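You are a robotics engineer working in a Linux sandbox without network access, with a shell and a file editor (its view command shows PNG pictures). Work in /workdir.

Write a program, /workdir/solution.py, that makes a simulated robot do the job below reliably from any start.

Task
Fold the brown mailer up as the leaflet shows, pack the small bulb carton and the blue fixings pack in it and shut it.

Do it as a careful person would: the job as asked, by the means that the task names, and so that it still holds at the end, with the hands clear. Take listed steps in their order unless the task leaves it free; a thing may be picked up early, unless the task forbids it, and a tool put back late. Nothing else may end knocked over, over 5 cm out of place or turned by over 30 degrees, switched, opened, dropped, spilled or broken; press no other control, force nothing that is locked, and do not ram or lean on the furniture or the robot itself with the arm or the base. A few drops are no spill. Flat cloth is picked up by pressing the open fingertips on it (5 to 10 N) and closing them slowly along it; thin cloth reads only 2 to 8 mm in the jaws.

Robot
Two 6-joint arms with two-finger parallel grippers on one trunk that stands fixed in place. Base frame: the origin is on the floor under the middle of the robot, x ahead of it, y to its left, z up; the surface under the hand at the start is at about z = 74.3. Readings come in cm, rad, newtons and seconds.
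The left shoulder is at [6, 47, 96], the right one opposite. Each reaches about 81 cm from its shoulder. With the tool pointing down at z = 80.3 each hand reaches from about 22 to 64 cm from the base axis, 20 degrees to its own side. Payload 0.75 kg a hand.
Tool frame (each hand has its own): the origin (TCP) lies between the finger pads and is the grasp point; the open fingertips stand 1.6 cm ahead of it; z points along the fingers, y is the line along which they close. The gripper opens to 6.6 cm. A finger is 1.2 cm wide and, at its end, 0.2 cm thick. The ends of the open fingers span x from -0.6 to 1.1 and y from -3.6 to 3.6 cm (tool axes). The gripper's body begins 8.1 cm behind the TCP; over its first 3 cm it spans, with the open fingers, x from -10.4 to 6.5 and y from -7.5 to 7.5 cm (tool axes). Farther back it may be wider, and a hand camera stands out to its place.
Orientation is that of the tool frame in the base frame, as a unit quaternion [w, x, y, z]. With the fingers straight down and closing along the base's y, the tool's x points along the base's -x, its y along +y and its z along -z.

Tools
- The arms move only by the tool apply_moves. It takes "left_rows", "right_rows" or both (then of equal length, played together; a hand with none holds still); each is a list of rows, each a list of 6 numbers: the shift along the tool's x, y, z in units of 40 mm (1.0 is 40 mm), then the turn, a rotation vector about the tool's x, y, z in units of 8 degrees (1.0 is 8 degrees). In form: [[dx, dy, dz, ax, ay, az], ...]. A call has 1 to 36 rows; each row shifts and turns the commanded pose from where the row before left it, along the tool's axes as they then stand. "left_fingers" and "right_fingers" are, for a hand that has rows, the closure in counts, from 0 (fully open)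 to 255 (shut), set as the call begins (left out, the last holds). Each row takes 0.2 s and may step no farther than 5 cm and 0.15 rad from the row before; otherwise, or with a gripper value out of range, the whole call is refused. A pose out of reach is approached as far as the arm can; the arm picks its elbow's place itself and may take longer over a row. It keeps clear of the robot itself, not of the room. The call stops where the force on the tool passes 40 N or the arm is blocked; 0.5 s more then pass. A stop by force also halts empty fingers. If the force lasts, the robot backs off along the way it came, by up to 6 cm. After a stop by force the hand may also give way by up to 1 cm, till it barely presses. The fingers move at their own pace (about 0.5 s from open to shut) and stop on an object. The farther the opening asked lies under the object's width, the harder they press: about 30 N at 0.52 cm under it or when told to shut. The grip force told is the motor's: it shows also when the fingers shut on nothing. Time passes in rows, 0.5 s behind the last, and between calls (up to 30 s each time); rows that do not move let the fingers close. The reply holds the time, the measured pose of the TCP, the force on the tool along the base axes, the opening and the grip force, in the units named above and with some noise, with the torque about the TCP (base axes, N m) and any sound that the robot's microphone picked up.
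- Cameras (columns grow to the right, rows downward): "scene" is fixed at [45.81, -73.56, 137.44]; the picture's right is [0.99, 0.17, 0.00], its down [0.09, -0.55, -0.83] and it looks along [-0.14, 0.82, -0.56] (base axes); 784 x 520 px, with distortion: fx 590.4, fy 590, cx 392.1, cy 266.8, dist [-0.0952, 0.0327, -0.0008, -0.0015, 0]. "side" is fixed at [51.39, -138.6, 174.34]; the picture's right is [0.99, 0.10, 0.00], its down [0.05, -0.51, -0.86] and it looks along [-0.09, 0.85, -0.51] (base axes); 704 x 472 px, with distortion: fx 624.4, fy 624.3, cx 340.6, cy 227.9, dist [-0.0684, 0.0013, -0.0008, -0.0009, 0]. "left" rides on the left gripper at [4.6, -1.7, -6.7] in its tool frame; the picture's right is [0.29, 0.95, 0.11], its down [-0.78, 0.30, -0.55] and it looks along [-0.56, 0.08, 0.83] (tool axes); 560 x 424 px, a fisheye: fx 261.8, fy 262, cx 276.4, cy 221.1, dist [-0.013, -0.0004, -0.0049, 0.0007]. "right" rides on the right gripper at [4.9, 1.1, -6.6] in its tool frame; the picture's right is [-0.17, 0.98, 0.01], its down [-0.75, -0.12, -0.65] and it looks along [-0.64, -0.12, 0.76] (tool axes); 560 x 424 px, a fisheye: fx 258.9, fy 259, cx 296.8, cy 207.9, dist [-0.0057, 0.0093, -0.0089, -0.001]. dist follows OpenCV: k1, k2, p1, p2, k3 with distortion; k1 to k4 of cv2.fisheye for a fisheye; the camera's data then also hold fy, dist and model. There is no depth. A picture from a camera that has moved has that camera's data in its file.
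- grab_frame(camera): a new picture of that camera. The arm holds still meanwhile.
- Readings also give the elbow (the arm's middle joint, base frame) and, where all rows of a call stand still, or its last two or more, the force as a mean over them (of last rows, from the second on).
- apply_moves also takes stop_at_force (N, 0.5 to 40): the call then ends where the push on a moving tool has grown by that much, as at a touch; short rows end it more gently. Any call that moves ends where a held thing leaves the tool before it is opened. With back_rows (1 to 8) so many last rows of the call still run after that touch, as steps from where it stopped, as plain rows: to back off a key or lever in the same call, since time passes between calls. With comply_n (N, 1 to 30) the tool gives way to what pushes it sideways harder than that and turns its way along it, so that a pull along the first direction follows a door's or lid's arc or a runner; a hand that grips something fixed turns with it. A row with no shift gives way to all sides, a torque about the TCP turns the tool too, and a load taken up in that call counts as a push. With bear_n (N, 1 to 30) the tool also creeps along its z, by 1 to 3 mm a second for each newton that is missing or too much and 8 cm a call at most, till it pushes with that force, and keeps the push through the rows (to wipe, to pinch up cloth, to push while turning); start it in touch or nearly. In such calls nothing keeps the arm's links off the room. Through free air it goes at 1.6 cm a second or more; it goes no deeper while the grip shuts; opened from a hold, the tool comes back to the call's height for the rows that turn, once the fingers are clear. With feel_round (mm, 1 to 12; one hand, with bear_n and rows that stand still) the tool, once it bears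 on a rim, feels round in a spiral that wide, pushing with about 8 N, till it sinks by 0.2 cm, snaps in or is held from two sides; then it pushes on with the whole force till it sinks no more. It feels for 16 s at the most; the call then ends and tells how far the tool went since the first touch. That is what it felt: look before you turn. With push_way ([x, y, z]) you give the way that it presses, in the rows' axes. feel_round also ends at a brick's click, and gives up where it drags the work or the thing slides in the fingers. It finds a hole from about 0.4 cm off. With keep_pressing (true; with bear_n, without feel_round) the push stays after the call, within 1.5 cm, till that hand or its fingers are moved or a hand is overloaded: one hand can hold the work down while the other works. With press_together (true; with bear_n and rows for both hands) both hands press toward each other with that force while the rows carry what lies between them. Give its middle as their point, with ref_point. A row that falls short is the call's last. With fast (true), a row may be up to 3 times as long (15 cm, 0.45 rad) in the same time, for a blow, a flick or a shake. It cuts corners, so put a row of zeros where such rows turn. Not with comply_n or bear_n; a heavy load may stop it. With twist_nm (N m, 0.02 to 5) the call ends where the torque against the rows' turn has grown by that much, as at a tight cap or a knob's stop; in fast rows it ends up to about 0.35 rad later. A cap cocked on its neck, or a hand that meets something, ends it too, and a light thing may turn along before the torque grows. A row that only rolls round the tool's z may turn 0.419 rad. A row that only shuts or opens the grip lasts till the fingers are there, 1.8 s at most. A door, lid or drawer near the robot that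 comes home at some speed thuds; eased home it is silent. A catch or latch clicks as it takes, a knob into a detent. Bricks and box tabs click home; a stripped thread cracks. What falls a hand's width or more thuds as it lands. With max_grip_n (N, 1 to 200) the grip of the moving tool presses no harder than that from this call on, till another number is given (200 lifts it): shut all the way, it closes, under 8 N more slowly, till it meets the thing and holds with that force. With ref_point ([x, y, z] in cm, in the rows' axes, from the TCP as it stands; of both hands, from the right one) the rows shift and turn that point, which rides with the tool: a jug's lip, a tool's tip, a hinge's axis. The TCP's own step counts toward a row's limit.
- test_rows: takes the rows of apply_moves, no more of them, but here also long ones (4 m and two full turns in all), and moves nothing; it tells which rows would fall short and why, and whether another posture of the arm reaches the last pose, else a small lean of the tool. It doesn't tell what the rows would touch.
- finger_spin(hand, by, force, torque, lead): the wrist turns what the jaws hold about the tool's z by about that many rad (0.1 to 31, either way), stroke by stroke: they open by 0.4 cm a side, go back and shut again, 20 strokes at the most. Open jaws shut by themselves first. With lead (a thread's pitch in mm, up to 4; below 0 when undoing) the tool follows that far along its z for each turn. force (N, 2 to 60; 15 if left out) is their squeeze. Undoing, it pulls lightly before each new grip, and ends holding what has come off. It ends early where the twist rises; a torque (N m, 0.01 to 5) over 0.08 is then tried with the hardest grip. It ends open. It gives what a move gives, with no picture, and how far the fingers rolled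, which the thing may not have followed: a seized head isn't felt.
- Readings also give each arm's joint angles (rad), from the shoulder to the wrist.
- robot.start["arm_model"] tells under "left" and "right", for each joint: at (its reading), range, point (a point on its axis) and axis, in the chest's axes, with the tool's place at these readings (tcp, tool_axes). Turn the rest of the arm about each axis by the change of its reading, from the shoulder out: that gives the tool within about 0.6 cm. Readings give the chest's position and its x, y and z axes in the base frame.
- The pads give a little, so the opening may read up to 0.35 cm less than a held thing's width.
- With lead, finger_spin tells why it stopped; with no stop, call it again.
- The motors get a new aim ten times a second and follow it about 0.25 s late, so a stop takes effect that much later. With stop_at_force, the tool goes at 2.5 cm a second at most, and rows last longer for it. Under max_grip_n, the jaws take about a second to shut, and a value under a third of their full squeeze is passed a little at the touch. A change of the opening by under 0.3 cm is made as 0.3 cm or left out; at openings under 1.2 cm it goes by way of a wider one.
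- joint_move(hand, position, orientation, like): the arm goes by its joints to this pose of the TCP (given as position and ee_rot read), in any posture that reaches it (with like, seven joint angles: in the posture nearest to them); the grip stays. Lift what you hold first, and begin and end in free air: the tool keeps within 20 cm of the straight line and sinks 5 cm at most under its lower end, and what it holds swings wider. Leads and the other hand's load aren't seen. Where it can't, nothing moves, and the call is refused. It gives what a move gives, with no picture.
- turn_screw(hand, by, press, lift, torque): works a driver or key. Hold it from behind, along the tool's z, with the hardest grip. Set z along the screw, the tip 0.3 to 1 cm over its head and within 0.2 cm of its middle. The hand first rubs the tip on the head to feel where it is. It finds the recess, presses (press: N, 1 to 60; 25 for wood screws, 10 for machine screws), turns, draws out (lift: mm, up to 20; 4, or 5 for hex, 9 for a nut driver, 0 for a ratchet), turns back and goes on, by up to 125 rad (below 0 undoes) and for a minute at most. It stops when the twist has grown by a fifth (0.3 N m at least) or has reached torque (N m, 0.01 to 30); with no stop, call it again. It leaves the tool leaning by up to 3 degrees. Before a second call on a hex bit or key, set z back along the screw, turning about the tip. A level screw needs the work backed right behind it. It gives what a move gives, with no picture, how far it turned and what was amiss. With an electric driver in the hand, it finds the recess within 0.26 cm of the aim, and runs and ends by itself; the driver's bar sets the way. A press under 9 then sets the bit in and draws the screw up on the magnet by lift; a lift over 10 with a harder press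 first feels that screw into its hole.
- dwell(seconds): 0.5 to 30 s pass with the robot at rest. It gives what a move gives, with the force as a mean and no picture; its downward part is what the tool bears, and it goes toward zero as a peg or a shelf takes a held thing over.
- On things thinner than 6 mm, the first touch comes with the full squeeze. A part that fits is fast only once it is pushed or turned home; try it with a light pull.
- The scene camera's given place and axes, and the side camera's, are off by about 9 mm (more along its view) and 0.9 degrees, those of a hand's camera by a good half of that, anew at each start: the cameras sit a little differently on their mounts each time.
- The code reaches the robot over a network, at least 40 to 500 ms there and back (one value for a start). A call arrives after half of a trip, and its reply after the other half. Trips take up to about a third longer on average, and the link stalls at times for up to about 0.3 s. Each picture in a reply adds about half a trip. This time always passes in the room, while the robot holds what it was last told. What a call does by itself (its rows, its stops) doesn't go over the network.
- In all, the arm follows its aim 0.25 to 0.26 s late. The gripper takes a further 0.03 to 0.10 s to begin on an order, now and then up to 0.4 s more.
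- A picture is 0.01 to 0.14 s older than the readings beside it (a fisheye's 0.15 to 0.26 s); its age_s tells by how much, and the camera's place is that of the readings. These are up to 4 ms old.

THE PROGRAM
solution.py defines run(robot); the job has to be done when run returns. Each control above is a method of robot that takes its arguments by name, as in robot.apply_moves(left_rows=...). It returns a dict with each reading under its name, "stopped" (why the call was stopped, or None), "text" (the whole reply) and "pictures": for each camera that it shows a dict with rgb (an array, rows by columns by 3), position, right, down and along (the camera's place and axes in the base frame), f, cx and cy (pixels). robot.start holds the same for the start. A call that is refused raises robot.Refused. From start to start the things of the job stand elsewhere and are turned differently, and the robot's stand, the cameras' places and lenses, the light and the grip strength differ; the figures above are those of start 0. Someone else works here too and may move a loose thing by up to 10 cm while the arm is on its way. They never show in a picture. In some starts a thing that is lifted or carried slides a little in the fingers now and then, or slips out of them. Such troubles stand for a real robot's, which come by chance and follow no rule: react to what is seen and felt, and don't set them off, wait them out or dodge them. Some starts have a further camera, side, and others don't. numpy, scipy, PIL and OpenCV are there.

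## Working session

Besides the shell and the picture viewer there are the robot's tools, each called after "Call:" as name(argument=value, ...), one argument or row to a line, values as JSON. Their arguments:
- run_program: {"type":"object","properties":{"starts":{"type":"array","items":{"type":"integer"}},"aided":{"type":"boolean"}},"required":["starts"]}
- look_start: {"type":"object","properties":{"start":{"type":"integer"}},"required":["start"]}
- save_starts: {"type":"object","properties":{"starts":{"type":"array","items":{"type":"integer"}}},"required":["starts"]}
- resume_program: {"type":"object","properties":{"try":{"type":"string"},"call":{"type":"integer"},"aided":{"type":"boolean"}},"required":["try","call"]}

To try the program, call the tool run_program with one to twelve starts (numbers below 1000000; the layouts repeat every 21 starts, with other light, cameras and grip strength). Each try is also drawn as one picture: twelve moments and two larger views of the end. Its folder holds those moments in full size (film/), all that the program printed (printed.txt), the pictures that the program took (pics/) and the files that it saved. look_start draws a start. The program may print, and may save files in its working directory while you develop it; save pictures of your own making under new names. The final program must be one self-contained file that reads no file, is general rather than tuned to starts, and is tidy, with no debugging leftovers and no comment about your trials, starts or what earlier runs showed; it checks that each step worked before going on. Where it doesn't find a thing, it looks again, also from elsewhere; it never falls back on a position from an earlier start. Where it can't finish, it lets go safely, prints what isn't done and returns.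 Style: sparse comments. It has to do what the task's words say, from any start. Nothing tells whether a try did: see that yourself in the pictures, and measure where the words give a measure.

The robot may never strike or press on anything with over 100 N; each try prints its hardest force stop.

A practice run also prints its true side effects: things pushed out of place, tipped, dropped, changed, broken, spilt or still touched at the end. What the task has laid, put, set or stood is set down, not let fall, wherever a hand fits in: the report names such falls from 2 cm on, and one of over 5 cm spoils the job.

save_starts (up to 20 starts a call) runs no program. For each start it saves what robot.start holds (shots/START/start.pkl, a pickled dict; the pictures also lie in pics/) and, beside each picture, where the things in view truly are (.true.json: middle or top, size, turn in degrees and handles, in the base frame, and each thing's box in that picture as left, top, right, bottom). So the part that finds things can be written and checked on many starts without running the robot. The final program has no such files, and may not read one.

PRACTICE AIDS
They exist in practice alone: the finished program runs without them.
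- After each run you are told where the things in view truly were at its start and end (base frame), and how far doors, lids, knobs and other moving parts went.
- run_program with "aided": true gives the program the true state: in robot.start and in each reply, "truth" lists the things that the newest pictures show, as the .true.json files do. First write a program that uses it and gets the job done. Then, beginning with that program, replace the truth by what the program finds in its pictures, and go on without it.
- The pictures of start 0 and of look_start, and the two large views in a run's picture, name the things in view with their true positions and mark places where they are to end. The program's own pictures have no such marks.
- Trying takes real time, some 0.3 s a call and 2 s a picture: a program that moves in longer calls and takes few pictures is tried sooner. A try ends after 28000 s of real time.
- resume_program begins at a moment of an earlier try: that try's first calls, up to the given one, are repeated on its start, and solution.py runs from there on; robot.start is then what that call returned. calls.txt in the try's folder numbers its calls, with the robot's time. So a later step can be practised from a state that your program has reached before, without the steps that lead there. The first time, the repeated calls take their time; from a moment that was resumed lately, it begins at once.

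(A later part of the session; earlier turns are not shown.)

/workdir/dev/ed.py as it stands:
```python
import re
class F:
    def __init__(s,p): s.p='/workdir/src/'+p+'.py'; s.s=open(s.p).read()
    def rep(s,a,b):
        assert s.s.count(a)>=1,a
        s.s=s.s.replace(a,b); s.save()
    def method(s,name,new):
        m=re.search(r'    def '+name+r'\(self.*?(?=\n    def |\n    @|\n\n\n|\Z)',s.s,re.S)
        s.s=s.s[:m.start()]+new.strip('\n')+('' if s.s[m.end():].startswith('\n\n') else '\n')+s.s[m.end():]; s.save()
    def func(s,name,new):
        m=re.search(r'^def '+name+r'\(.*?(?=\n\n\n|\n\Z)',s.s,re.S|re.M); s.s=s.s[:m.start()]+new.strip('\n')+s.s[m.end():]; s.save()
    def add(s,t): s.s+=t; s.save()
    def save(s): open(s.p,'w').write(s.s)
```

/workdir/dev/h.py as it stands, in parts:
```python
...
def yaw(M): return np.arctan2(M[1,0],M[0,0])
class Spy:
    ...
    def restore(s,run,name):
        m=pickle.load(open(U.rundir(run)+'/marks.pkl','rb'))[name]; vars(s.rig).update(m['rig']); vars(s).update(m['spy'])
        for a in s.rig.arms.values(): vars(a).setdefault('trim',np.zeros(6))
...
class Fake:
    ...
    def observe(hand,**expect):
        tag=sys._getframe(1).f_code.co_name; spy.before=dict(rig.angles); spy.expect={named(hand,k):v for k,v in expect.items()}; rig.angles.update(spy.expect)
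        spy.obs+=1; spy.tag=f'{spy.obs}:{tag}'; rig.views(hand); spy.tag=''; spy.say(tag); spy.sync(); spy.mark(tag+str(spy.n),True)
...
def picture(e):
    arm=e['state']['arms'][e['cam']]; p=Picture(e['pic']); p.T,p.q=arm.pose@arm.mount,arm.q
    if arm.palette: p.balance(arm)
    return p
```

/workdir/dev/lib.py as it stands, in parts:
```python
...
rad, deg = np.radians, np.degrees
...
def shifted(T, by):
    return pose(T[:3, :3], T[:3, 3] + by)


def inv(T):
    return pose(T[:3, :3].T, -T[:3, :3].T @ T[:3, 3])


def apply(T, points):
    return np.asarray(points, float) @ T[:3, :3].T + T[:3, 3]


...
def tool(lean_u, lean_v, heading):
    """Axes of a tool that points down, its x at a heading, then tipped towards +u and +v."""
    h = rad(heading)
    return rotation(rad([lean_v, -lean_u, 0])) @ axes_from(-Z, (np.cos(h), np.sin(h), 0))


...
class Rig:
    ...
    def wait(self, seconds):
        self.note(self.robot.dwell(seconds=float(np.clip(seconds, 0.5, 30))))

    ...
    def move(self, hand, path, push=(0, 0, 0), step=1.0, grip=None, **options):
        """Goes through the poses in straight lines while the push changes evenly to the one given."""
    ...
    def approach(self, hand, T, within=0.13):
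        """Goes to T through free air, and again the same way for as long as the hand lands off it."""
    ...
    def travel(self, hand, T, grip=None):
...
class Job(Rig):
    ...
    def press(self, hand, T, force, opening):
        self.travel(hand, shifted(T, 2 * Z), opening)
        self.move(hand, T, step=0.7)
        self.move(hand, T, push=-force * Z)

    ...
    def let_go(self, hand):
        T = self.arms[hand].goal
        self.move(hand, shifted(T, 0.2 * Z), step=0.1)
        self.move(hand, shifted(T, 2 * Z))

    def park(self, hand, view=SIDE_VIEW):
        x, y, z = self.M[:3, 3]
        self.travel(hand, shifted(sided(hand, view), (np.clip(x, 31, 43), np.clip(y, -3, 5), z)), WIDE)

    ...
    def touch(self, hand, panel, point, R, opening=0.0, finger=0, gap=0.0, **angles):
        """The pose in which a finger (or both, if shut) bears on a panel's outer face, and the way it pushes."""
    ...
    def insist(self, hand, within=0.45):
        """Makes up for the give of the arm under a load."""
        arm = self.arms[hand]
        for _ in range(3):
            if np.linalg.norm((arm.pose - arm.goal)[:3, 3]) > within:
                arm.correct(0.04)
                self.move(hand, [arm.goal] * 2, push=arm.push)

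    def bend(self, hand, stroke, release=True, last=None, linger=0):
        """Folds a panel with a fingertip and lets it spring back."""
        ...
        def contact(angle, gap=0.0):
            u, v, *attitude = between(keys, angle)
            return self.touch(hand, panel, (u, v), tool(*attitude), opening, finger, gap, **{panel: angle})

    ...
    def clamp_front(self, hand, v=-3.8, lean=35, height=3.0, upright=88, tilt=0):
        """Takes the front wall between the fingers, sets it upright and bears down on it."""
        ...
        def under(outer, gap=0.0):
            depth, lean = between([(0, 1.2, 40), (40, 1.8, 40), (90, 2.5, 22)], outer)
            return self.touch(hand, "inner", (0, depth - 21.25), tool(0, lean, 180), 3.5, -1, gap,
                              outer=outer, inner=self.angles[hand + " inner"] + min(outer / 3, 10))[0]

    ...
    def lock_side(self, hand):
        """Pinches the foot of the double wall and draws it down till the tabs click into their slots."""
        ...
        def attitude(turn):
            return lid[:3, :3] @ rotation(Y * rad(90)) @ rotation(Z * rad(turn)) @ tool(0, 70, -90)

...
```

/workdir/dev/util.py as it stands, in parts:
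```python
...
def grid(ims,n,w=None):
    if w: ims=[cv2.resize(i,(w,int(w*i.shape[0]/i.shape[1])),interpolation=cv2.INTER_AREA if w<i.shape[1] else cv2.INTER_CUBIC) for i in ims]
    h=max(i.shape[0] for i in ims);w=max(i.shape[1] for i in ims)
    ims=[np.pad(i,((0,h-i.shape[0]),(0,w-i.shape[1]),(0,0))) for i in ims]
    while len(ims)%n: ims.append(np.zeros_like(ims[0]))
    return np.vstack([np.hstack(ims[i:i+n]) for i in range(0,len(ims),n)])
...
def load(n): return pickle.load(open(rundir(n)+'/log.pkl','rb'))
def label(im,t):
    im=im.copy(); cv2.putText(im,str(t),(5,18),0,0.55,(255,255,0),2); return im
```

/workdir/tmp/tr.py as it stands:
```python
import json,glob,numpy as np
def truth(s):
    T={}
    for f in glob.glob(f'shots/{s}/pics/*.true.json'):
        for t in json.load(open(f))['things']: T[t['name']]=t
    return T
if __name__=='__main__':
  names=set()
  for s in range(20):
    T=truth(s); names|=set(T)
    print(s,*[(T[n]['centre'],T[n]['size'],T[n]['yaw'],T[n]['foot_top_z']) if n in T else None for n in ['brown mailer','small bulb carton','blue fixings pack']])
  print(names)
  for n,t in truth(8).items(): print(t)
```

```bash
cd /workdir && for s in 10 8; do echo == $s; cut -c1-150 runs/050_start$s/out.txt | sed -n '/^5[0-9][0-9] rton/,$p' | grep -v '^5[0-3]' | head -52; done; python3 - <<'E'
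import sys; sys.path.insert(0,'dev')
from h import *
for r in '50.10','50.8':
    last={}
    for e in U.load(r):
        if e['n']<500: continue
        for k,t in e['items'].items():
            p=np.r_[apply(inv(e['Mt']),t['centre']),((t['yaw']-deg(yaw(e['Mt']))+90)%180-90)/10]
            if np.abs(p-last.get(k,0)).max()>.4 and abs(p[1])<9 and p[2]<3: print(r,e['n'],k[-4:],p.round(1)); last[k]=p
E
```

```text
== 10
546 d l 0.4,3.1,0.5 lag 0,0,0 F 0,-1,3 g4.10
549 pack [0.3 3.3 1.2] -2.0 0 MISSED
556 pack
566 shut_box dM -0.1,0.0,0.1,-0.1 tilt1
572 d112 r 3.2,-5.3,15.4 lag 1,0,-1 F -5,-2,4 g0.18 dM 0.1,0.1,0.0,0.8 T=108
580 fold_tuck T=53
593 shut_box dM 0.3,-0.1,0.0,-0.4 F=91
599 d100 r 3.8,-7.1,10.6 lag 6,-3,-1 F -5,-7,2 g4.08 dM 0.1,0.2,0.0,1.1 B=91 rw=14
   ! 600 None ['the left wrist leant on something, up to 5 N']
600 d128 r 4.1,-5.8,10.5 lag -2,2,-2 F 8,2,-5 g2.76 T=51 rw=2
601 d160 r 5.3,-5.6,10.6 lag 4,-4,-2 F 7,0,-4 g1.28 dM 0.0,0.0,0.0,0.1 T=48 rw=-5
607 fold_wing rw=-2
613 d100 r 3.6,-7.1,10.6 lag 7,-3,-1 F -2,-4,2 g4.00 dM 0.1,0.2,0.0,0.9 L=4 T=42 rw=11
614 d128 r 4.2,-5.9,10.6 lag 2,0,-1 F 9,2,-5 g2.64 rw=2
615 d160 r 4.8,-5.2,10.6 lag 1,0,-1 F 7,3,-5 g1.20 L=2
621 fold_wing rw=8
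627 d100 r 3.4,-7.1,10.7 lag 4,-2,0 F -5,-7,3 g4.02 dM 0.0,0.0,0.0,0.0 L=4 rw=96
628 d128 r 4.0,-5.9,10.6 lag 0,1,-1 F 5,1,0 g2.84 L=2 rw=131
629 d160 r 4.8,-5.2,10.5 lag 1,0,-2 F 8,2,-5 g1.12 dM -0.1,-0.1,0.0,-1.0 rw=165
635 fold_wing L=0 rw=89
645 shut_box dM 0.0,0.0,0.0,-0.0 lw=1
655 shut_box dM 0.0,-0.6,0.0,0.3
662 d100 l 3.3,6.9,10.8 lag 1,0,0 F -6,6,3 g4.02 dM 0.0,0.0,0.0,0.0 L=4 lw=95
663 d128 l 4.0,5.8,10.6 lag -3,-2,-2 F 8,-1,-5 g2.62 L=1 lw=133
664 d160 l 4.7,5.3,10.5 lag -1,1,-2 F 7,-2,-5 g1.10 L=-0 lw=164
670 fold_wing lw=85
680 shut_box
683 d90 r 3.8,0.1,16.3 lag 1,1,3 F 5,3,2 g4.40 L=2 T=74
685 d48 92 r -3.1,0.1,10.7 lag -2,1,-3 F 0,2,5 g4.44 L=48 T=90 lw=88
688 d l 5.7,2.1,4.6 lag -2,1,-3 F 11,-7,-5 g0.00
692 d48 116 r -2.3,0.0,10.2 lag -4,0,-6 F -3,2,6 g3.00 dM 0.8,0.2,0.0,3.1 L=54 T=102
696 d55 116 r -2.7,0.0,9.5 lag -2,0,-4 F -2,1,4 g3.00 L=59
700 d62 116 r -2.8,0.0,9.0 lag 1,0,2 F -3,-1,10 g3.12 L=60 T=106
701 d69 116 r -3.3,-0.2,7.4 lag -1,-2,-5 F -4,1,4 g3.02 dM 0.6,0.1,0.0,4.5 L=71
703 d77 103 r -4.8,-0.1,6.6 lag 2,-2,-4 F 0,-1,-3 g4.62 dM -0.6,-0.2,0.0,4.5 F=89 L=76 T=100
704 d84 96 r -4.9,-0.1,5.7 lag 3,-2,-3 F 0,2,5 g4.62 L=83 T=96
705 d92 88 r -5.0,-0.1,4.5 lag 2,-2,-3 F 0,-1,9 g4.64 L=91 T=88 lw=89
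716 shut_lid dM -0.7,-0.2,0.0,4.6
== 8
541 d r 12.5,-23.9,1.1 lag 2,3,0 F 1,0,2 g3.10 dM 0.0,0.0,0.0,-0.0
549 d r 0.4,-3.5,1.3 lag 0,1,1 F -1,0,9 g3.10
552 rton [ 0.4 -3.5  2. ] 179.0 0 MISSED
559 pack
561 pack [ 2.9 38.4  1. ] -117.0 0 err [ 0.1 -0.1 -0.1] 0 [-0.1  0.  -0.2]
565 d l 2.8,38.3,0.2 lag -2,1,-2 F -4,0,2 g3.81
572 d l 0.5,3.3,0.5 lag 1,0,0 F 0,2,6 g3.81
575 pack [0.7 3.3 1.3] -2.0 0 MISSED
582 pack
592 shut_box dM 0.1,-0.1,0.0,-0.5
597 d112 r 3.8,-5.3,15.5 lag 2,0,-1 F -4,-4,6 g0.19 dM 0.0,0.0,0.0,0.0 T=112
605 fold_tuck B=88 T=55
618 shut_box dM 0.3,-0.1,0.0,-0.1 F=91
624 d100 r 3.4,-6.6,10.5 lag -1,2,-2 F -6,-5,4 g4.00 dM 0.0,0.0,0.0,-0.0 B=91 T=48 rw=106
625 d128 r 3.9,-5.6,10.4 lag -6,3,-4 F 8,2,0 g2.81 L=-0 rw=135
626 d160 r 4.8,-5.1,10.3 lag -4,2,-4 F 3,1,-4 g1.11 rw=166
633 fold_wing rw=88
643 shut_box
653 shut_box dM 0.3,0.0,0.0,-0.1
659 d100 l 3.4,6.7,10.9 lag 1,-1,1 F -9,6,3 g4.02 dM 0.0,0.0,0.0,0.0 L=2 T=47 lw=105
660 d128 l 4.2,5.7,10.7 lag -2,-3,0 F 9,-2,-6 g2.67 L=-0 lw=137
661 d160 l 4.8,5.2,10.7 lag -2,0,-1 F 7,-2,0 g1.32 lw=163
667 fold_wing lw=86
677 shut_box
680 d90 r 3.7,0.1,16.0 lag -1,1,0 F 9,6,1 g4.48 L=3 T=82
682 d48 92 r -3.2,0.2,10.9 lag -3,2,-1 F -1,0,6 g4.51 dM -0.1,-0.2,0.0,0.1 L=45 T=98 lw=88
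685 d l 6.0,2.0,5.0 lag 1,0,0 F 13,-7,-7 g0.00 L=46
689 d48 116 r -2.4,0.0,10.3 lag -4,0,-5 F -3,0,5 g3.13 dM 1.1,-0.2,0.0,2.8 L=53 T=103
692 d55 116 r -2.9,0.1,9.4 lag -4,1,-4 F -3,1,5 g3.16 dM 0.8,-0.1,0.0,4.3 L=58 T=106
693 d62 116 r -3.3,0.0,8.4 lag -4,0,-5 F -3,1,4 g3.16 L=65
694 d69 116 r -3.6,-0.1,7.2 lag -4,-1,-7 F -3,0,5 g3.16 dM 0.7,-0.1,0.0,5.0 L=72 T=108
696 d77 103 r -4.9,0.0,6.6 lag 0,-1,-5 F 2,1,-2 g4.59 dM -0.7,-0.3,0.0,3.6 F=90 L=76 T=101
697 d84 96 r -5.3,0.1,5.6 lag -1,0,-5 F -1,0,4 g4.59 L=85 T=95 lw=89
698 d92 88 r -5.4,0.0,4.6 lag -2,-1,-2 F 0,1,8 g4.59 L=91 T=88
709 shut_lid dM -1.0,-0.5,0.0,3.7
50.10 518 rton [ 0.2 -3.5  2.8 -0. ]
50.10 519 rton [ 0.2 -3.6  1.9 -0. ]
50.10 545 pack [0.3 3.3 2.5 0.1]
50.10 546 pack [0.3 3.3 1.5 0.1]
50.10 648 rton [ 0.1 -3.   2.4 -0.1]
50.10 649 rton [ 0.3 -2.1  1.9  3.5]
50.8 548 rton [ 0.3 -3.6  2.2  0. ]
50.8 571 pack [ 0.6  3.3  2.  -0.1]
50.8 572 pack [ 0.7  3.3  1.2 -0.1]
50.8 646 rton [ 0.2 -2.9  2.4  0. ]
50.8 647 rton [ 0.6 -3.3  1.9  2.7]
```

```bash
cd /workdir && cat dev/tr.py; cd dev; python3 tr.py 50.10 right 594 601; python3 tr.py 50.10 right 623 627; python3 tr.py 50.8 right 620 625;  python3 tr.py 50.8 left 655 660
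```

```text
from h import *
import sys
run,hand,a,b=sys.argv[1],sys.argv[2],int(sys.argv[3]),int(sys.argv[4])
for e in U.load(run):
    if a<=e['n']<=b:
        st=e['state']; arm=st['arms'][hand]
        if 'text' in e:
            import re
            m=re.search(hand+r'.joint[a-z ]*: *\[([^\]]*)\]',e['text']); arm.q=np.delete(np.array(eval(m.group(1))),2)
            arm.opening=float(re.search(hand+r'_opening: *([-0-9.]+)',e['text']).group(1))
        B=inv(st['M']); f=lambda T:[apply(B@T,(0,s*arm.opening/2,0)) for s in (1,-1)]
        D=B@e['G']@e['Mt']; print(e['n'],e['kind'][:4],'dM',D[:2,3],round(deg(yaw(D))),*f(arm.pose),'goal',f(arm.goal)[0],{SHORT[k]:round(v) for k,v in e['ang'].items() if k in e['fresh'] and abs(v)>3})
594 appl dM [ 0. -0.] 0 [  0.14 -19.83  17.95] [  4.18 -19.76  17.94] goal [  0.15 -19.89  18.  ] {'F': 91, 'B': 90, 'lbe': 90, 'lfe': 90, 'lo': 90, 'lt': 84, 'li': 95, 'rfe': 90, 'ro': 90, 'rt': 79, 'ri': 100}
595 appl dM [-0. -0.] 0 [  8.07 -14.22  11.44] [ 11.49 -12.08  11.48] goal [  8.14 -14.14  11.62] {'F': 91, 'B': 90, 'lbe': 90, 'lfe': 90, 'lo': 90, 'lt': 84, 'li': 95, 'rfe': 90, 'ro': 90, 'rt': 79, 'ri': 100}
596 appl dM [ 0.02 -0.01] 0 [  5.77 -12.15  10.58] [  9.2  -10.02  10.61] goal [  5.7  -12.12  10.75] {'F': 91, 'B': 90, 'lbe': 90, 'lfe': 90, 'lo': 90, 'lt': 84, 'li': 95, 'rbe': 90, 'rfe': 90, 'rt': 79, 'ri': 100}
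597 appl dM [ 0. -0.] 0 [  1.7  -11.45  10.51] [ 5.11 -9.28 10.52] goal [  2.22 -11.76  10.74] {'F': 91, 'B': 90, 'lfe': 90, 'lo': 90, 'lt': 84, 'li': 95, 'rbe': 90, 'rfe': 90, 'rw': 50, 'ro': 90, 'rt': 79, 'ri': 100}
598 appl dM [0.   0.01] 0 [  1.7  -10.36  10.86] [ 5.21 -8.27 10.91] goal [  0.88 -10.07  10.72] {'F': 91, 'B': 91, 'lfe': 90, 'lo': 90, 'lt': 84, 'li': 95, 'rbe': 90, 'rw': 24, 'ro': 90, 'rt': 79, 'ri': 100}
599 appl dM [0.1  0.16] 1 [ 2.06 -8.17 10.63] [ 5.56 -6.07 10.66] goal [ 1.46 -7.92 10.72] {'F': 91, 'T': 52, 'lfe': 90, 'lo': 90, 'lt': 84, 'li': 95, 'rbe': 90, 'rw': 14, 'ro': 90, 'rt': 79, 'ri': 100}
600 appl dM [0.04 0.15] 1 [ 2.82 -6.35 10.53] [ 5.34 -5.23 10.54] goal [ 3.   -6.53 10.73] {'F': 91, 'T': 51, 'lfe': 90, 'lo': 90, 'lt': 84, 'li': 95, 'rbe': 90, 'ro': 90, 'rt': 79, 'ri': 100}
601 appl dM [-0.04  0.05] 0 [ 4.69 -5.73 10.57] [ 5.95 -5.48 10.57] goal [ 4.28 -5.37 10.74] {'F': 91, 'T': 48, 'lfe': 90, 'lo': 90, 'lt': 84, 'li': 95, 'rbe': 90, 'rw': -5, 'ro': 90, 'rt': 79, 'ri': 100}
623 appl dM [-0. -0.] 0 [  6.73 -14.29  11.44] [ 10.11 -12.19  11.58] goal [  6.75 -14.27  11.64] {'F': 91, 'B': 91, 'lbe': 90, 'lfe': 90, 'lo': 90, 'lt': 84, 'li': 95, 'rfe': 90, 'rw': 8, 'ro': 90, 'rt': 79, 'ri': 100}
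624 appl dM [-0.01  0.  ] 0 [  4.49 -12.29  10.55] [  7.87 -10.19  10.66] goal [  4.34 -12.11  10.74] {'F': 91, 'B': 91, 'lbe': 90, 'lfe': 90, 'lo': 90, 'lt': 84, 'li': 95, 'rbe': 90, 'rfe': 90, 'rw': 16, 'rt': 79, 'ri': 100}
625 appl dM [-0.01 -0.  ] 0 [  1.19 -11.3   10.47] [ 4.54 -9.14 10.57] goal [  1.73 -11.59  10.68] {'F': 91, 'B': 91, 'lfe': 90, 'lo': 90, 'lt': 84, 'li': 95, 'rbe': 90, 'rfe': 90, 'rw': 53, 'ro': 90, 'rt': 79, 'ri': 100}
626 appl dM [-0.01  0.  ] 0 [  1.46 -10.43  10.66] [ 4.88 -8.4  10.79] goal [ 0.69 -9.9  10.63] {'F': 91, 'B': 91, 'L': 4, 'lfe': 90, 'lo': 90, 'lt': 84, 'li': 95, 'rbe': 90, 'rw': 61, 'ro': 90, 'rt': 79, 'ri': 100}
627 appl dM [-0. -0.] 0 [ 1.65 -8.09 10.59] [ 5.08 -6.01 10.73] goal [ 1.25 -7.91 10.63] {'F': 91, 'L': 4, 'T': 42, 'lfe': 90, 'lo': 90, 'lt': 84, 'li': 95, 'rbe': 90, 'rw': 96, 'ro': 90, 'rt': 79, 'ri': 100}
620 appl dM [-0. -0.] 0 [  8.44 -13.87  11.34] [ 11.79 -11.75  11.29] goal [  8.49 -14.12  11.57] {'F': 91, 'B': 88, 'lbe': 90, 'lfe': 90, 'lo': 90, 'lt': 79, 'li': 100, 'rfe': 90, 'ro': 90, 'rt': 77, 'ri': 102}
621 appl dM [-0.  0.] 0 [  5.81 -12.07  10.21] [ 9.16 -9.95 10.12] goal [  6.02 -12.1   10.74] {'F': 91, 'B': 88, 'lbe': 90, 'lfe': 90, 'lo': 90, 'lt': 79, 'li': 100, 'rbe': 90, 'rfe': 90, 'rt': 77, 'ri': 102}
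622 appl dM [ 0.   -0.01] 0 [  1.85 -11.39  10.2 ] [ 5.18 -9.24 10.12] goal [  2.55 -11.75  10.78] {'F': 91, 'B': 90, 'lbe': 90, 'lfe': 90, 'lo': 90, 'lt': 79, 'li': 100, 'rbe': 90, 'rw': 49, 'ro': 90, 'rt': 77, 'ri': 102}
623 appl dM [ 0.01 -0.01] 0 [  1.56 -10.27  10.72] [ 4.99 -8.18 10.69] goal [  1.2  -10.05  10.81] {'F': 91, 'B': 91, 'L': 3, 'lfe': 90, 'lo': 90, 'lt': 79, 'li': 100, 'rbe': 90, 'rw': 63, 'ro': 90, 'rt': 77, 'ri': 102}
624 appl dM [ 0.01 -0.01] 0 [ 1.72 -7.72 10.57] [ 5.1  -5.58 10.53] goal [ 1.79 -7.9  10.82] {'F': 91, 'T': 48, 'lfe': 90, 'lo': 90, 'lt': 79, 'li': 100, 'rbe': 90, 'rw': 106, 'ro': 90, 'rt': 77, 'ri': 102}
625 appl dM [-0.04 -0.05] 0 [ 2.67 -6.23 10.44] [ 5.21 -5.04 10.38] goal [ 3.27 -6.54 10.8 ] {'F': 91, 'T': 48, 'lfe': 90, 'lo': 90, 'lt': 79, 'li': 100, 'rbe': 90, 'rw': 135, 'ro': 90, 'rt': 77, 'ri': 102}
655 appl dM [0. 0.] 0 [11.75 12.   11.6 ] [ 8.38 14.14 11.65] goal [11.68 12.01 11.51] {'F': 91, 'B': 90, 'lfe': 90, 'lo': 90, 'lt': 79, 'li': 100, 'rbe': 90, 'rfe': 90, 'ro': 90, 'rt': 77, 'ri': 102}
656 appl dM [-0. -0.] 0 [ 9.38  9.95 10.67] [ 6.   12.1  10.71] goal [ 9.22  9.99 10.68] {'F': 91, 'B': 90, 'lbe': 90, 'lfe': 90, 'lt': 79, 'li': 100, 'rbe': 90, 'rfe': 90, 'ro': 90, 'rt': 77, 'ri': 102}
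657 appl dM [0.01 0.  ] 0 [ 5.42  9.37 10.71] [ 2.06 11.54 10.75] goal [ 5.74  9.63 10.71] {'F': 91, 'B': 91, 'lbe': 90, 'lfe': 90, 'lw': 45, 'lo': 90, 'lt': 79, 'li': 100, 'rfe': 90, 'ro': 90, 'rt': 77, 'ri': 102}
658 appl dM [0.01 0.  ] 0 [ 4.94  8.39 11.  ] [ 1.55 10.5  11.03] goal [ 4.42  7.93 10.74] {'F': 91, 'B': 91, 'L': 4, 'lbe': 90, 'lw': 60, 'lo': 90, 'lt': 79, 'li': 100, 'rfe': 90, 'ro': 90, 'rt': 77, 'ri': 102}
659 appl dM [0.01 0.01] 0 [ 5.14  5.63 10.91] [ 1.75  7.78 10.94] goal [ 5.    5.77 10.75] {'F': 91, 'T': 47, 'lbe': 90, 'lw': 105, 'lo': 90, 'lt': 79, 'li': 100, 'rfe': 90, 'ro': 90, 'rt': 77, 'ri': 102}
660 appl dM [-0.02  0.04] 0 [ 5.36  5.14 10.72] [ 2.94  6.27 10.75] goal [ 5.59  5.43 10.75] {'F': 91, 'T': 46, 'lbe': 90, 'lw': 137, 'lo': 90, 'lt': 79, 'li': 100, 'rfe': 90, 'ro': 90, 'rt': 77, 'ri': 102}
```

```bash
cd /workdir && python3 - <<'E'
import sys; sys.path.insert(0,'dev')
from ed import F
f=F('50_job')
f.rep("""# Strokes: panel, opening, finger, last force, and rows of angle, point on the blank, tool attitude.
EAR_UP = ("back_ear", 3.5, -1, 0, [""","""# Strokes: panel, opening, finger, last force, seconds held, and rows of angle, point on the blank, attitude.
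EAR_UP = ("back_ear", 3.5, -1, 0, 0, [""")
f.rep('BACK = ("back", 0, 0, 3.5, [(45, 13.3, -7.8, -22, 69, -114), (100, 13.2, -7.8, -20, 68, -116),\n   ','BACK = ("back", 0, 0, 3.5, 18, [(45, 13.3, -7.8, -22, 69, -114), (100, 13.2, -7.8, -20, 68, -116),\n       ')
f.rep('FRONT = ("front", 4.5, 1, 5, [','FRONT = ("front", 4.5, 1, 5, 10, [')
f.rep('("back_ear", 0, 0, 1.5, [(0, 6.4, -12.8, -2, 41, 49), (70, 6.5, -12.7, 2, 42, 1),\n','("back_ear", 0, 0, 1.5, 10, [(0, 6.4, -12.8, -2, 41, 49), (70, 6.5, -12.7, 2, 42, 1),\n    ')
f.rep('("front_ear", 0, 0, 1.5, [(0, -6.4, -12.8, 14, 47, -141), (70, -6.4, -12.7, 7, 45, -167),\n','("front_ear", 0, 0, 1.5, 10, [(0, -6.4, -12.8, 14, 47, -141), (70, -6.4, -12.7, 7, 45, -167),\n    ')
f.rep("def bend(self, hand, stroke, release=True, last=None, linger=0):","def bend(self, hand, stroke, last=None):")
f.rep("panel, opening, finger, force, keys = stroke","panel, opening, finger, force, seconds, keys = stroke")
f.rep("""        if release:
            self.insist(hand)
            self.dbg(hand, **{panel: last})
            if linger:
                self.wait(linger)
                self.dbg(hand, **{panel: last})
""","""        if seconds:
            self.insist(hand)
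            self.wait(seconds)
            self.dbg(hand, **{panel: last})
""")
f.rep("self.bend(hand, EAR_UP, release=False)","self.bend(hand, EAR_UP)")
f.rep("""        self.move(hand, [ready, contact(first)[0]], step=0.5)
        angles""","""        self.approach(hand, ready, 0.15 if low else 0.4)
        self.move(hand, contact(first)[0], step=0.5)
        angles""")
f.rep("""        if tip[2] < 0.1:
            tip += R[:, 2] * (0.1 - tip[2]) / R[2, 2]""","""        if tip[2] < 0.25:
            tip += R[:, 2] * (0.25 - tip[2]) / R[2, 2]""")
f.rep("""        self.move(hand, [under(first, 1.7), under(first)], step=0.5)
""","""        self.approach(hand, under(first, 1.7), 0.15)
        self.move(hand, under(first), step=0.5)
""")
f.rep("[(3, 3.9, 0), (14, 3.9, 1.6), (50, 3.8, 1.6), (100, 3.3, 0.6)]","[(3, 3.7, 0), (14, 3.7, 0.6), (50, 3.5, 0.6), (100, 3.2, 0.4)]")
f.rep("self.clamp_front(OTHER[hand], -1.8, 10, 1.7, 96, 14)","self.clamp_front(OTHER[hand], -0.3, 10, 2.2, 96, 14)")
f.method('straighten_back','''
    def straighten_back(self, hand):
        if self.angles["back"] < 86:
            self.bend(hand, BACK, last=93)
''')
f.method('roll_over','''
    def roll_over(self, hand):
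        """Rolls the inner wall over the ears and down into the box."""
        def onto(outer, top, inner, radius, lean, gap=0.0):
            return self.touch(hand, "inner", (-0.5, -15.82 - radius), tool(12, lean, 0), 4.2, -1, gap,
                              outer=outer, top=top, inner=inner)

        outer, top, inner = [self.angles[f"{hand} {panel}"] for panel in ("outer", "top", "inner")]
        keys = [(outer, top, inner, 4, 14, 0), (82, 5, 15, 3.5, 14, 0.5), (90, 8, 18, 1.5, 14, 1), (90, 50, 20, 1.3, 14, 4),
                (90, 75, 25, 1.6, 14, 4), (90, 80, 35, 3.3, 8, 3), (90, 83, 55, 4.3, 0, 2)]
        if top + inner > 60:
            keys[:-1] = [(outer, top, inner, 1.5, 14, 0), (outer, top, inner, 1.5, 14, 3), (92, top, inner, 1.5, 14, 4),
                         (90, 125 - inner, inner, 3.3, 8, 3)]
        keys = np.array(keys)
        ready = onto(*keys[0, :5], 1.2)[0]
        self.travel(hand, shifted(ready, 2 * Z), 4.2)
        self.move(hand, ready)
        for a, b, force in zip(keys[:, :5], keys[1:, :5], keys[1:, 5]):
            self.move(hand, [onto(*key)[0] for key in np.linspace(a, b, 7)], push=force * onto(*b)[1])
            self.dbg(hand, outer=b[0], top=b[1], inner=b[2])
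        self.lock_side(hand)
''')
f.rep('''    def clamp_side(self, hand):''','''    def press_side(self, hand):
        self.press(hand, self.at(hand, tool(12, 0, 0), (-0.7, -8.9, 6.1), -0.49 * X), 16, 0)
        self.dbg(hand)
        self.let_go(hand)

    def clamp_side(self, hand):''')
E
dev/mk 8 <<'E'
def main(j,s):
    s.restore('50.8','lock_side467')
    j.views=lambda h:(j.park(h),s.pic('scene'))
    s.verbose='left'
    j.press_side('left')
    s.verbose=None
    j.observe('left')
E
```

```text
   warn 469: {'lhands': 1.37} ['press_side', 'press', 'travel', 'sweep']
   warn 470: {'lhands': 1.36} ['press_side', 'press', 'move']
   warn 471: {'lhands': 1.4} ['press_side', 'press', 'move']
   warn 472: {'lhands': 1.38} ['press_side', 'let_go', 'move']
   warn 473: {'lhands': 1.37} ['press_side', 'let_go', 'move']
   warn 474: {'lhands': 1.37} ['park', 'travel', 'move']
calls 476 time 15
```

Call:
resume_program(
  try="050_start8",
  call=467,
  aided=true,
)

```text
start 8: the program ran to its end; ended at 996 s after 10 calls; force stops 0; side effects: spares box front is still touched; picture: runs/053_start8/film.png
truly, at the start (base frame, cm): brown mailer middle [36.7, 12.2, 73.4], turned -73.0 degrees; small bulb carton middle [38.6, -15.2, 74.9], turned -94.0 degrees; brown mailer inside top [37.0, 12.3, 73.6], turned -73.0 degrees; blue fixings pack middle [40.7, 35.4, 74.2], turned -117.0 degrees; brown mailer right front ear middle [32.1, -1.0, 73.4], turned to -0.0 degrees (shut 90.0, open 0.0); brown mailer right outer wall middle [40.2, 0.5, 73.4], turned to -0.0 degrees (shut 90.0, open 0.0); brown mailer right wall top middle [41.1, -2.6, 73.4], turned to 0.0 degrees (shut 90.0, open 0.0); brown mailer right inner wall middle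 [42.0, -5.7, 73.4], turned to 0.0 degrees (shut 90.0, open 0.0); brown mailer front wall middle [28.7, 9.9, 73.4], turned to 0.0 degrees (shut 90.0, open 0.0); brown mailer right back ear middle [47.7, 3.7, 73.4], turned to 0.0 degrees (shut 90.0, open 0.0); brown mailer left back ear middle [41.2, 25.4, 73.4], turned to 0.0 degrees (shut 90.0, open 0.0); brown mailer left lid wing middle [49.5, 26.8, 73.4], turned to 0.0 degrees (shut 90.0, open 0.0); brown mailer back wall middle [44.6, 14.6, 73.4], turned to -0.0 degrees (shut 90.0, open 0.0); brown mailer left wall top middle [32.2, 27.1, 73.4], turned to 0.0 degrees (shut 90.0, open 0.0); brown mailer left inner wall middle [31.3, 30.1, 73.4], turned to 0.0 degrees (shut 90.0, open 0.0); brown mailer left outer wall middle [33.1, 24.0, 73.4], turned to -0.0 degrees (shut 90.0, open 0.0)
truly, at the end (base frame, cm): brown mailer middle [36.9, -0.2, 73.4], turned -90.0 degrees; small bulb carton middle [44.7, -28.9, 74.9], turned -94.0 degrees; brown mailer inside top [37.3, -0.2, 73.6], turned -90.0 degrees; blue fixings pack middle [40.6, 37.8, 74.2], turned -117.0 degrees; brown mailer front wall middle [31.4, -0.2, 76.3], turned to 87.5 degrees (shut 90.0, open 0.0); brown mailer right front ear middle [33.8, -9.5, 76.3], turned to 82.6 degrees (shut 90.0, open 0.0); brown mailer right back ear middle [40.1, -9.6, 76.3], turned to 79.6 degrees (shut 90.0, open 0.0); brown mailer right outer wall middle [36.9, -12.4, 73.5], turned to 0.9 degrees (shut 90.0, open 0.0); brown mailer back wall middle [42.4, -0.2, 76.3], turned to 87.7 degrees (shut 90.0, open 0.0); brown mailer right wall top middle [37.0, -15.7, 73.5], turned to 0.3 degrees (shut 90.0, open 0.0); brown mailer left lid wing middle [42.6, 10.2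, 84.5], turned to 1.4 degrees (shut 90.0, open 0.0); brown mailer left front ear middle [33.7, 8.8, 76.3], turned to 89.5 degrees (shut 90.0, open 0.0); brown mailer lid middle [42.7, -0.2, 84.5], turned to 0.8 degrees (shut 90.0, open 0.0); brown mailer left inner wall middle [36.8, 8.5, 76.5], turned to 98.8 degrees (shut 90.0, open 0.0); brown mailer right lid wing middle [42.7, -10.5, 84.5], turned to 1.2 degrees (shut 90.0, open 0.0); brown mailer left wall top middle [36.8, 8.8, 79.3], turned to 80.4 degrees (shut 90.0, open 0.0)
truly, parts that move: brown mailer right front ear turns from 90 (shut) to 0 (open) degrees: -0 at the start, -34.3 to 153.3 on the way, 82.6 at the end; brown mailer right outer wall turns from 90 (shut) to 0 (open) degrees: -0 at the start, -0.1 to 4.1 on the way, 0.9 at the end; brown mailer right wall top turns from 90 (shut) to 0 (open) degrees: 0 at the start, -0.2 to 0.4 on the way, 0.3 at the end; brown mailer right inner wall turns from 90 (shut) to 0 (open) degrees: 0 at the start, 0 to 29.9 on the way, 12 at the end; brown mailer front wall turns from 90 (shut) to 0 (open) degrees: 0 at the start, 0 to 151 on the way, 87.5 at the end; brown mailer right back ear turns from 90 (shut) to 0 (open) degrees: 0 at the start, -15.2 to 154.2 on the way, 79.6 at the end; brown mailer left back ear turns from 90 (shut) to 0 (open) degrees: 0 at the start, -15.9 to 160.4 on the way, 89.5 at the end; brown mailer left lid wing turns from 90 (shut) to 0 (open) degrees: 0 at the start, 0 to 5.9 on the way, 1.4 at the end
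```

```bash
cd /workdir && dev/o; dev/mk 0 <<'E'
def main(j,s):
    s.restore('50.0','lock_side418')
    j.views=lambda h:(j.park(h),s.pic('scene'))
    j.bend('left',BACK,last=93)
    j.roll_over('left')
E
```

```text
== runs/053_start8
468 ap l 1.9,20.5,18.4 lag 0,-2,4 F 6,-2,-2 g0.00 F=87 B=83 lbe=89 lfe=90 lw=1 lo=90 lt=75 li=104 rbe=80 rfe=83 rw=1 ri=12
469 ap l -0.1,8.5,8.9 lag 2,-4,7 F -4,7,0 g0.00
470 ap l -0.2,8.7,8.5 lag 0,-2,3 F 0,1,1 g0.00
471 ap l -0.5,9.0,6.2 lag -3,1,0 F 1,-1,3 g0.00
472 ap l -0.5,9.1,5.9 lag -2,2,-3 F 2,-3,20 g0.00 lt=80 li=100
472 d l -0.5,9.1,5.9 lag -2,2,-3 F 2,-3,20 g0.00
 ! 473 None ['heard: click, click']
473 ap l -0.6,9.3,6.0 lag -4,4,-4 F 2,-1,-2 g0.00
474 ap l -0.4,8.9,8.2 lag -2,0,0 F 0,-1,-4 g0.00 B=87
477 main
calls 452 time 75
```

Call:
resume_program(
  try="050_start0",
  call=418,
  aided=true,
)

```text
start 0: the program ran to its end; ended at 854 s after 35 calls; force stops 0; side effects: spares box front is still touched; picture: runs/054_start0/film.png
truly, at the start (base frame, cm): brown mailer middle [37.2, 3.2, 74.5], turned -48.0 degrees; small bulb carton middle [38.0, -24.3, 75.9], turned -74.0 degrees; brown mailer inside top [37.5, 3.4, 74.6], turned -48.0 degrees; blue fixings pack middle [30.0, 40.4, 75.2], turned -111.0 degrees; brown mailer left back ear middle [35.7, 17.1, 74.5], turned to 0.0 degrees (shut 90.0, open 0.0); brown mailer left lid wing middle [42.7, 21.9, 74.5], turned to 0.0 degrees (shut 90.0, open 0.0); brown mailer right front ear middle [38.6, -10.7, 74.5], turned to -0.0 degrees (shut 90.0, open 0.0); brown mailer left wall top middle [26.9, 14.8, 74.5], turned to 0.0 degrees (shut 90.0, open 0.0); brown mailer left inner wall middle [24.8, 17.1, 74.5], turned to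 0.0 degrees (shut 90.0, open 0.0); brown mailer left outer wall middle [29.0, 12.3, 74.5], turned to -0.0 degrees (shut 90.0, open 0.0); brown mailer front wall middle [31.0, -2.3, 74.5], turned to 0.0 degrees (shut 90.0, open 0.0); brown mailer right outer wall middle [45.3, -6.0, 74.5], turned to -0.0 degrees (shut 90.0, open 0.0); brown mailer back wall middle [43.4, 8.7, 74.5], turned to -0.0 degrees (shut 90.0, open 0.0); brown mailer right wall top middle [47.5, -8.4, 74.5], turned to 0.0 degrees (shut 90.0, open 0.0); brown mailer lid middle [49.5, 14.1, 74.5], turned to -0.0 degrees (shut 90.0, open 0.0); brown mailer right inner wall middle [49.6, -10.8, 74.5], turned to 0.0 degrees (shut 90.0, open 0.0)
truly, at the end (base frame, cm): brown mailer middle [36.6, 1.4, 74.5], turned -90.0 degrees; small bulb carton middle [28.3, -29.0, 75.9], turned -75.0 degrees; brown mailer inside top [37.0, 1.4, 74.6], turned -90.0 degrees; blue fixings pack middle [30.0, 40.4, 75.2], turned -111.0 degrees; brown mailer front wall middle [31.1, 1.3, 77.4], turned to 88.2 degrees (shut 90.0, open 0.0); brown mailer right front ear middle [33.5, -8.0, 77.3], turned to 82.6 degrees (shut 90.0, open 0.0); brown mailer right back ear middle [40.1, -8.2, 77.5], turned to 76.6 degrees (shut 90.0, open 0.0); brown mailer right outer wall middle [36.7, -10.9, 74.5], turned to 0.7 degrees (shut 90.0, open 0.0); brown mailer back wall middle [42.3, 1.4, 77.4], turned to 83.7 degrees (shut 90.0, open 0.0); brown mailer right wall top middle [36.7, -14.1, 74.6], turned to 0.4 degrees (shut 90.0, open 0.0); brown mailer left front ear middle [33.5, 10.4, 77.3], turned to 89.5 degrees (shut 90.0, open 0.0); brown mailer left lid wing middle [43.0, 11.7, 85.5], turned to 1.4 degrees (shut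 90.0, open 0.0); brown mailer lid middle [43.2, 1.4, 85.5], turned to 0.9 degrees (shut 90.0, open 0.0); brown mailer left inner wall middle [36.6, 10.0, 77.6], turned to 106.7 degrees (shut 90.0, open 0.0); brown mailer left wall top middle [36.6, 10.4, 80.4], turned to 72.2 degrees (shut 90.0, open 0.0); brown mailer right lid wing middle [43.2, -8.9, 85.5], turned to 1.2 degrees (shut 90.0, open 0.0)
truly, parts that move: brown mailer left back ear turns from 90 (shut) to 0 (open) degrees: 0 at the start, -22.9 to 156.3 on the way, 89.5 at the end; brown mailer left lid wing turns from 90 (shut) to 0 (open) degrees: 0 at the start, 0 to 6 on the way, 1.4 at the end; brown mailer right front ear turns from 90 (shut) to 0 (open) degrees: -0 at the start, -31.9 to 152.5 on the way, 82.6 at the end; brown mailer left wall top turns from 90 (shut) to 0 (open) degrees: 0 at the start, 0 to 75 on the way, 72.2 at the end; brown mailer left inner wall turns from 90 (shut) to 0 (open) degrees: 0 at the start, 0 to 117.8 on the way, 106.7 at the end; brown mailer left outer wall turns from 90 (shut) to 0 (open) degrees: -0 at the start, -0.1 to 91.1 on the way, 89.8 at the end; brown mailer front wall turns from 90 (shut) to 0 (open) degrees: 0 at the start, 0 to 150.5 on the way, 88.2 at the end; brown mailer right outer wall turns from 90 (shut) to 0 (open) degrees: -0 at the start, -0 to 0.9 on the way, 0.7 at the end
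```

```bash
cd /workdir && dev/o
```

```text
== runs/054_start0
424 d93 l 6.0,7.7,7.6 lag -2,-2,-4 F 8,-2,-5 g0.00 dM -0.1,0.0,0.2,0.3 tilt2 F=90 B=92 lbe=88 lfe=86 lw=4 lo=49 lt=39 li=66 rbe=77 rfe=83 rw=1 ri=11
425 d93 l 6.0,7.7,7.7 lag -1,-1,-3 F 8,-3,-5 g0.00 dM -0.1,0.0,0.2,0.3 tilt2
430 bend dM 0.0,0.0,0.0,-0.0 F=88 B=83 lbe=81 lw=1
434 d49 39 66 l -0.7,13.6,5.3 lag -2,-3,-3 F -1,3,0 g4.20 lt=40 li=68
435 d92 39 66 l -0.7,9.4,5.1 lag -2,2,-6 F -3,6,2 g4.20 lbe=89 lfe=88 lo=78 lt=45 li=72
436 d90 59 66 l -0.6,7.7,4.3 lag -1,-3,0 F -4,5,7 g4.20 B=88 lbe=120 lfe=90 lo=90 lt=42 li=76
437 d90 83 55 l -0.3,7.2,3.9 lag 2,-5,9 F -4,7,16 g4.27 lbe=116 lfe=110 lt=33 li=90
441 d90 90 90 l -0.7,8.8,1.1 lag 0,-1,-2 F 6,-7,0 g0.89 dM 0.2,-0.2,0.0,-0.5 tilt1 B=84 lbe=90 lfe=90 lt=62 li=118
442 d90 90 90 l -0.8,8.8,1.0 lag -1,-1,0 F -4,6,18 g0.82 lt=65 li=115
443 d90 90 90 l -0.8,8.8,1.0 lag -1,-1,0 F -5,10,23 g0.84 lt=69 li=111
444 d90 90 90 l -0.8,8.9,1.0 lag -1,0,0 F -7,11,27 g0.86 lt=71 li=109
445 d90 90 90 l -0.7,8.8,0.9 lag 0,-1,-1 F 4,-6,13 g0.84
446 d90 90 90 l -0.8,8.9,0.8 lag -1,0,-1 F -6,10,28 g0.86 lt=75 li=105
453 lock_side lt=72 li=107
```

```bash
cd /workdir && python3 - <<'E'
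import sys; sys.path.insert(0,'dev')
from h import *
L=[e for e in U.load('50.10') if e['kind']=='pic' and ':' in e['tag']]
import itertools
G=[(k,list(g)) for k,g in itertools.groupby(L,lambda e:e['tag'])]
print([(k,''.join(e['cam'][0] for e in g)) for k,g in G])
ims=[]
for i in (4,5,9,14,22,27):
    k,g=G[i]
    ims+=[U.label(np.ascontiguousarray(e['pic']['rgb']),k+e['cam'][0]) for e in g[-2:]]
U.save('a',U.grid(ims,4,420))
E
```

```text
[('1:place', 'rll'), ('2:place', 'rll'), ('3:pry', 'rll'), ('4:pry', 'lrr'), ('5:pry', 'rll'), ('6:lift_back', 'rll'), ('7:bend', 'll'), ('8:bend', 'll'), ('9:place', 'lrr'), ('10:place', 'lrr'), ('11:pry', 'lrr'), ('12:bend', 'rr'), ('13:bend', 'rr'), ('14:place', 'lrr'), ('15:bend', 'rr'), ('16:bend', 'rr'), ('17:fold_box', 'll'), ('18:bend', 'll'), ('19:bend', 'll'), ('20:bend', 'll'), ('21:bend', 'll'), ('22:bend', 'll'), ('23:raise_side', 'll'), ('24:lock_side', 'll'), ('25:fold_box', 'rr'), ('26:raise_side', 'rr'), ('27:lock_side', 'rr'), ('28:fold_box', 'rll'), ('29:pack', 'lrr'), ('30:pack', 'rll'), ('31:shut_box', 'rr'), ('32:fold_tuck', 'rr'), ('33:shut_box', 'rr'), ('34:fold_wing', 'rr'), ('35:fold_wing', 'rr'), ('36:fold_wing', 'rr'), ('37:shut_box', 'rll'), ('38:shut_box', 'll'), ('39:fold_wing', 'll'), ('40:shut_box', 'lrr'), ('41:shut_lid', 'lrr')]
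```

View /workdir/tmp/a.png

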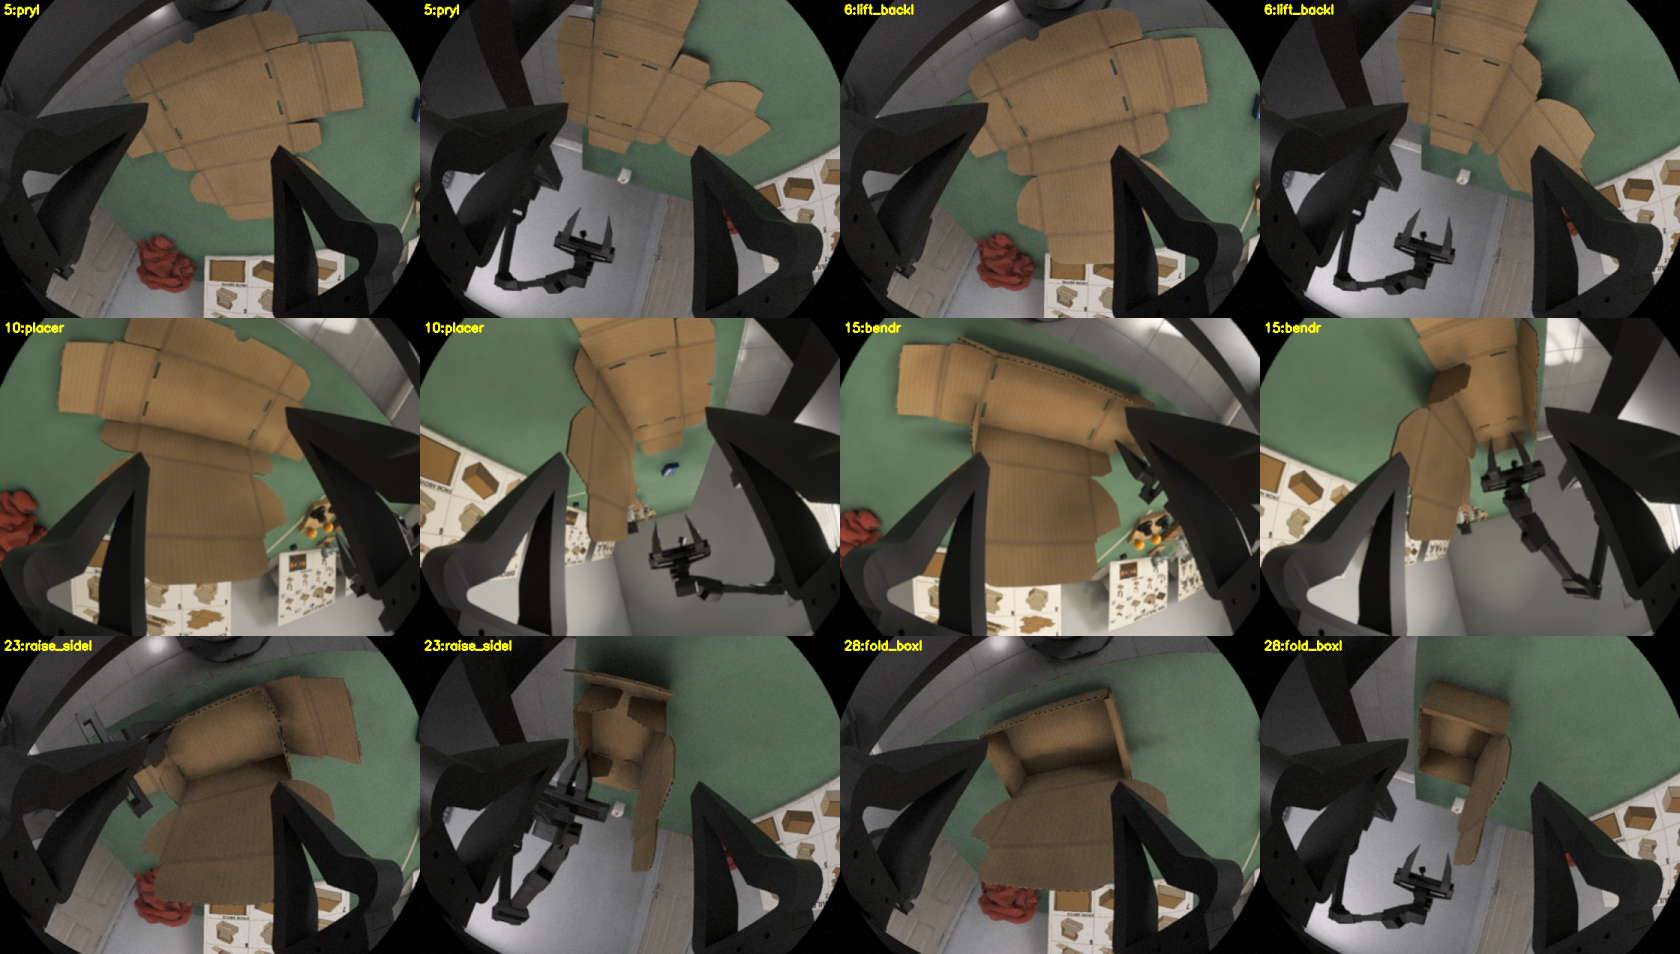

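```bash
cd /workdir && cat > dev/obs.py <<'E'
from h import *
import itertools
def groups(run):
    L=[e for e in U.load(run) if e['kind']=='pic' and ':' in e['tag']]
    return [(k,list(g)) for k,g in itertools.groupby(L,lambda e:e['tag'])]
E
cd dev; python3 - <<'E'
from obs import *
ims=[]
for run,idx in (('50.10',((22,1),(33,0),(33,1))),('50.8',((14,1),(26,1),(-1,-2))),('50.11',((22,0),(14,1))),('50.0',((15,0),))):
    G=groups(run)
    for i,k in idx:
        p=picture(G[i][1][k]); b=np.clip(np.minimum(np.minimum(4*p.tint,1-5*p.blue),3.2-4*p.tint),-1,1)
        im=np.dstack([127+127*b]*3); im[p.blind]=(0,0,160); im[p.dark&~p.blind,0]=255
        ims.append(U.label(im.astype(np.uint8),G[i][0]))
U.save('a',U.grid(ims,3,420))
E
```

```text
(no output)
```

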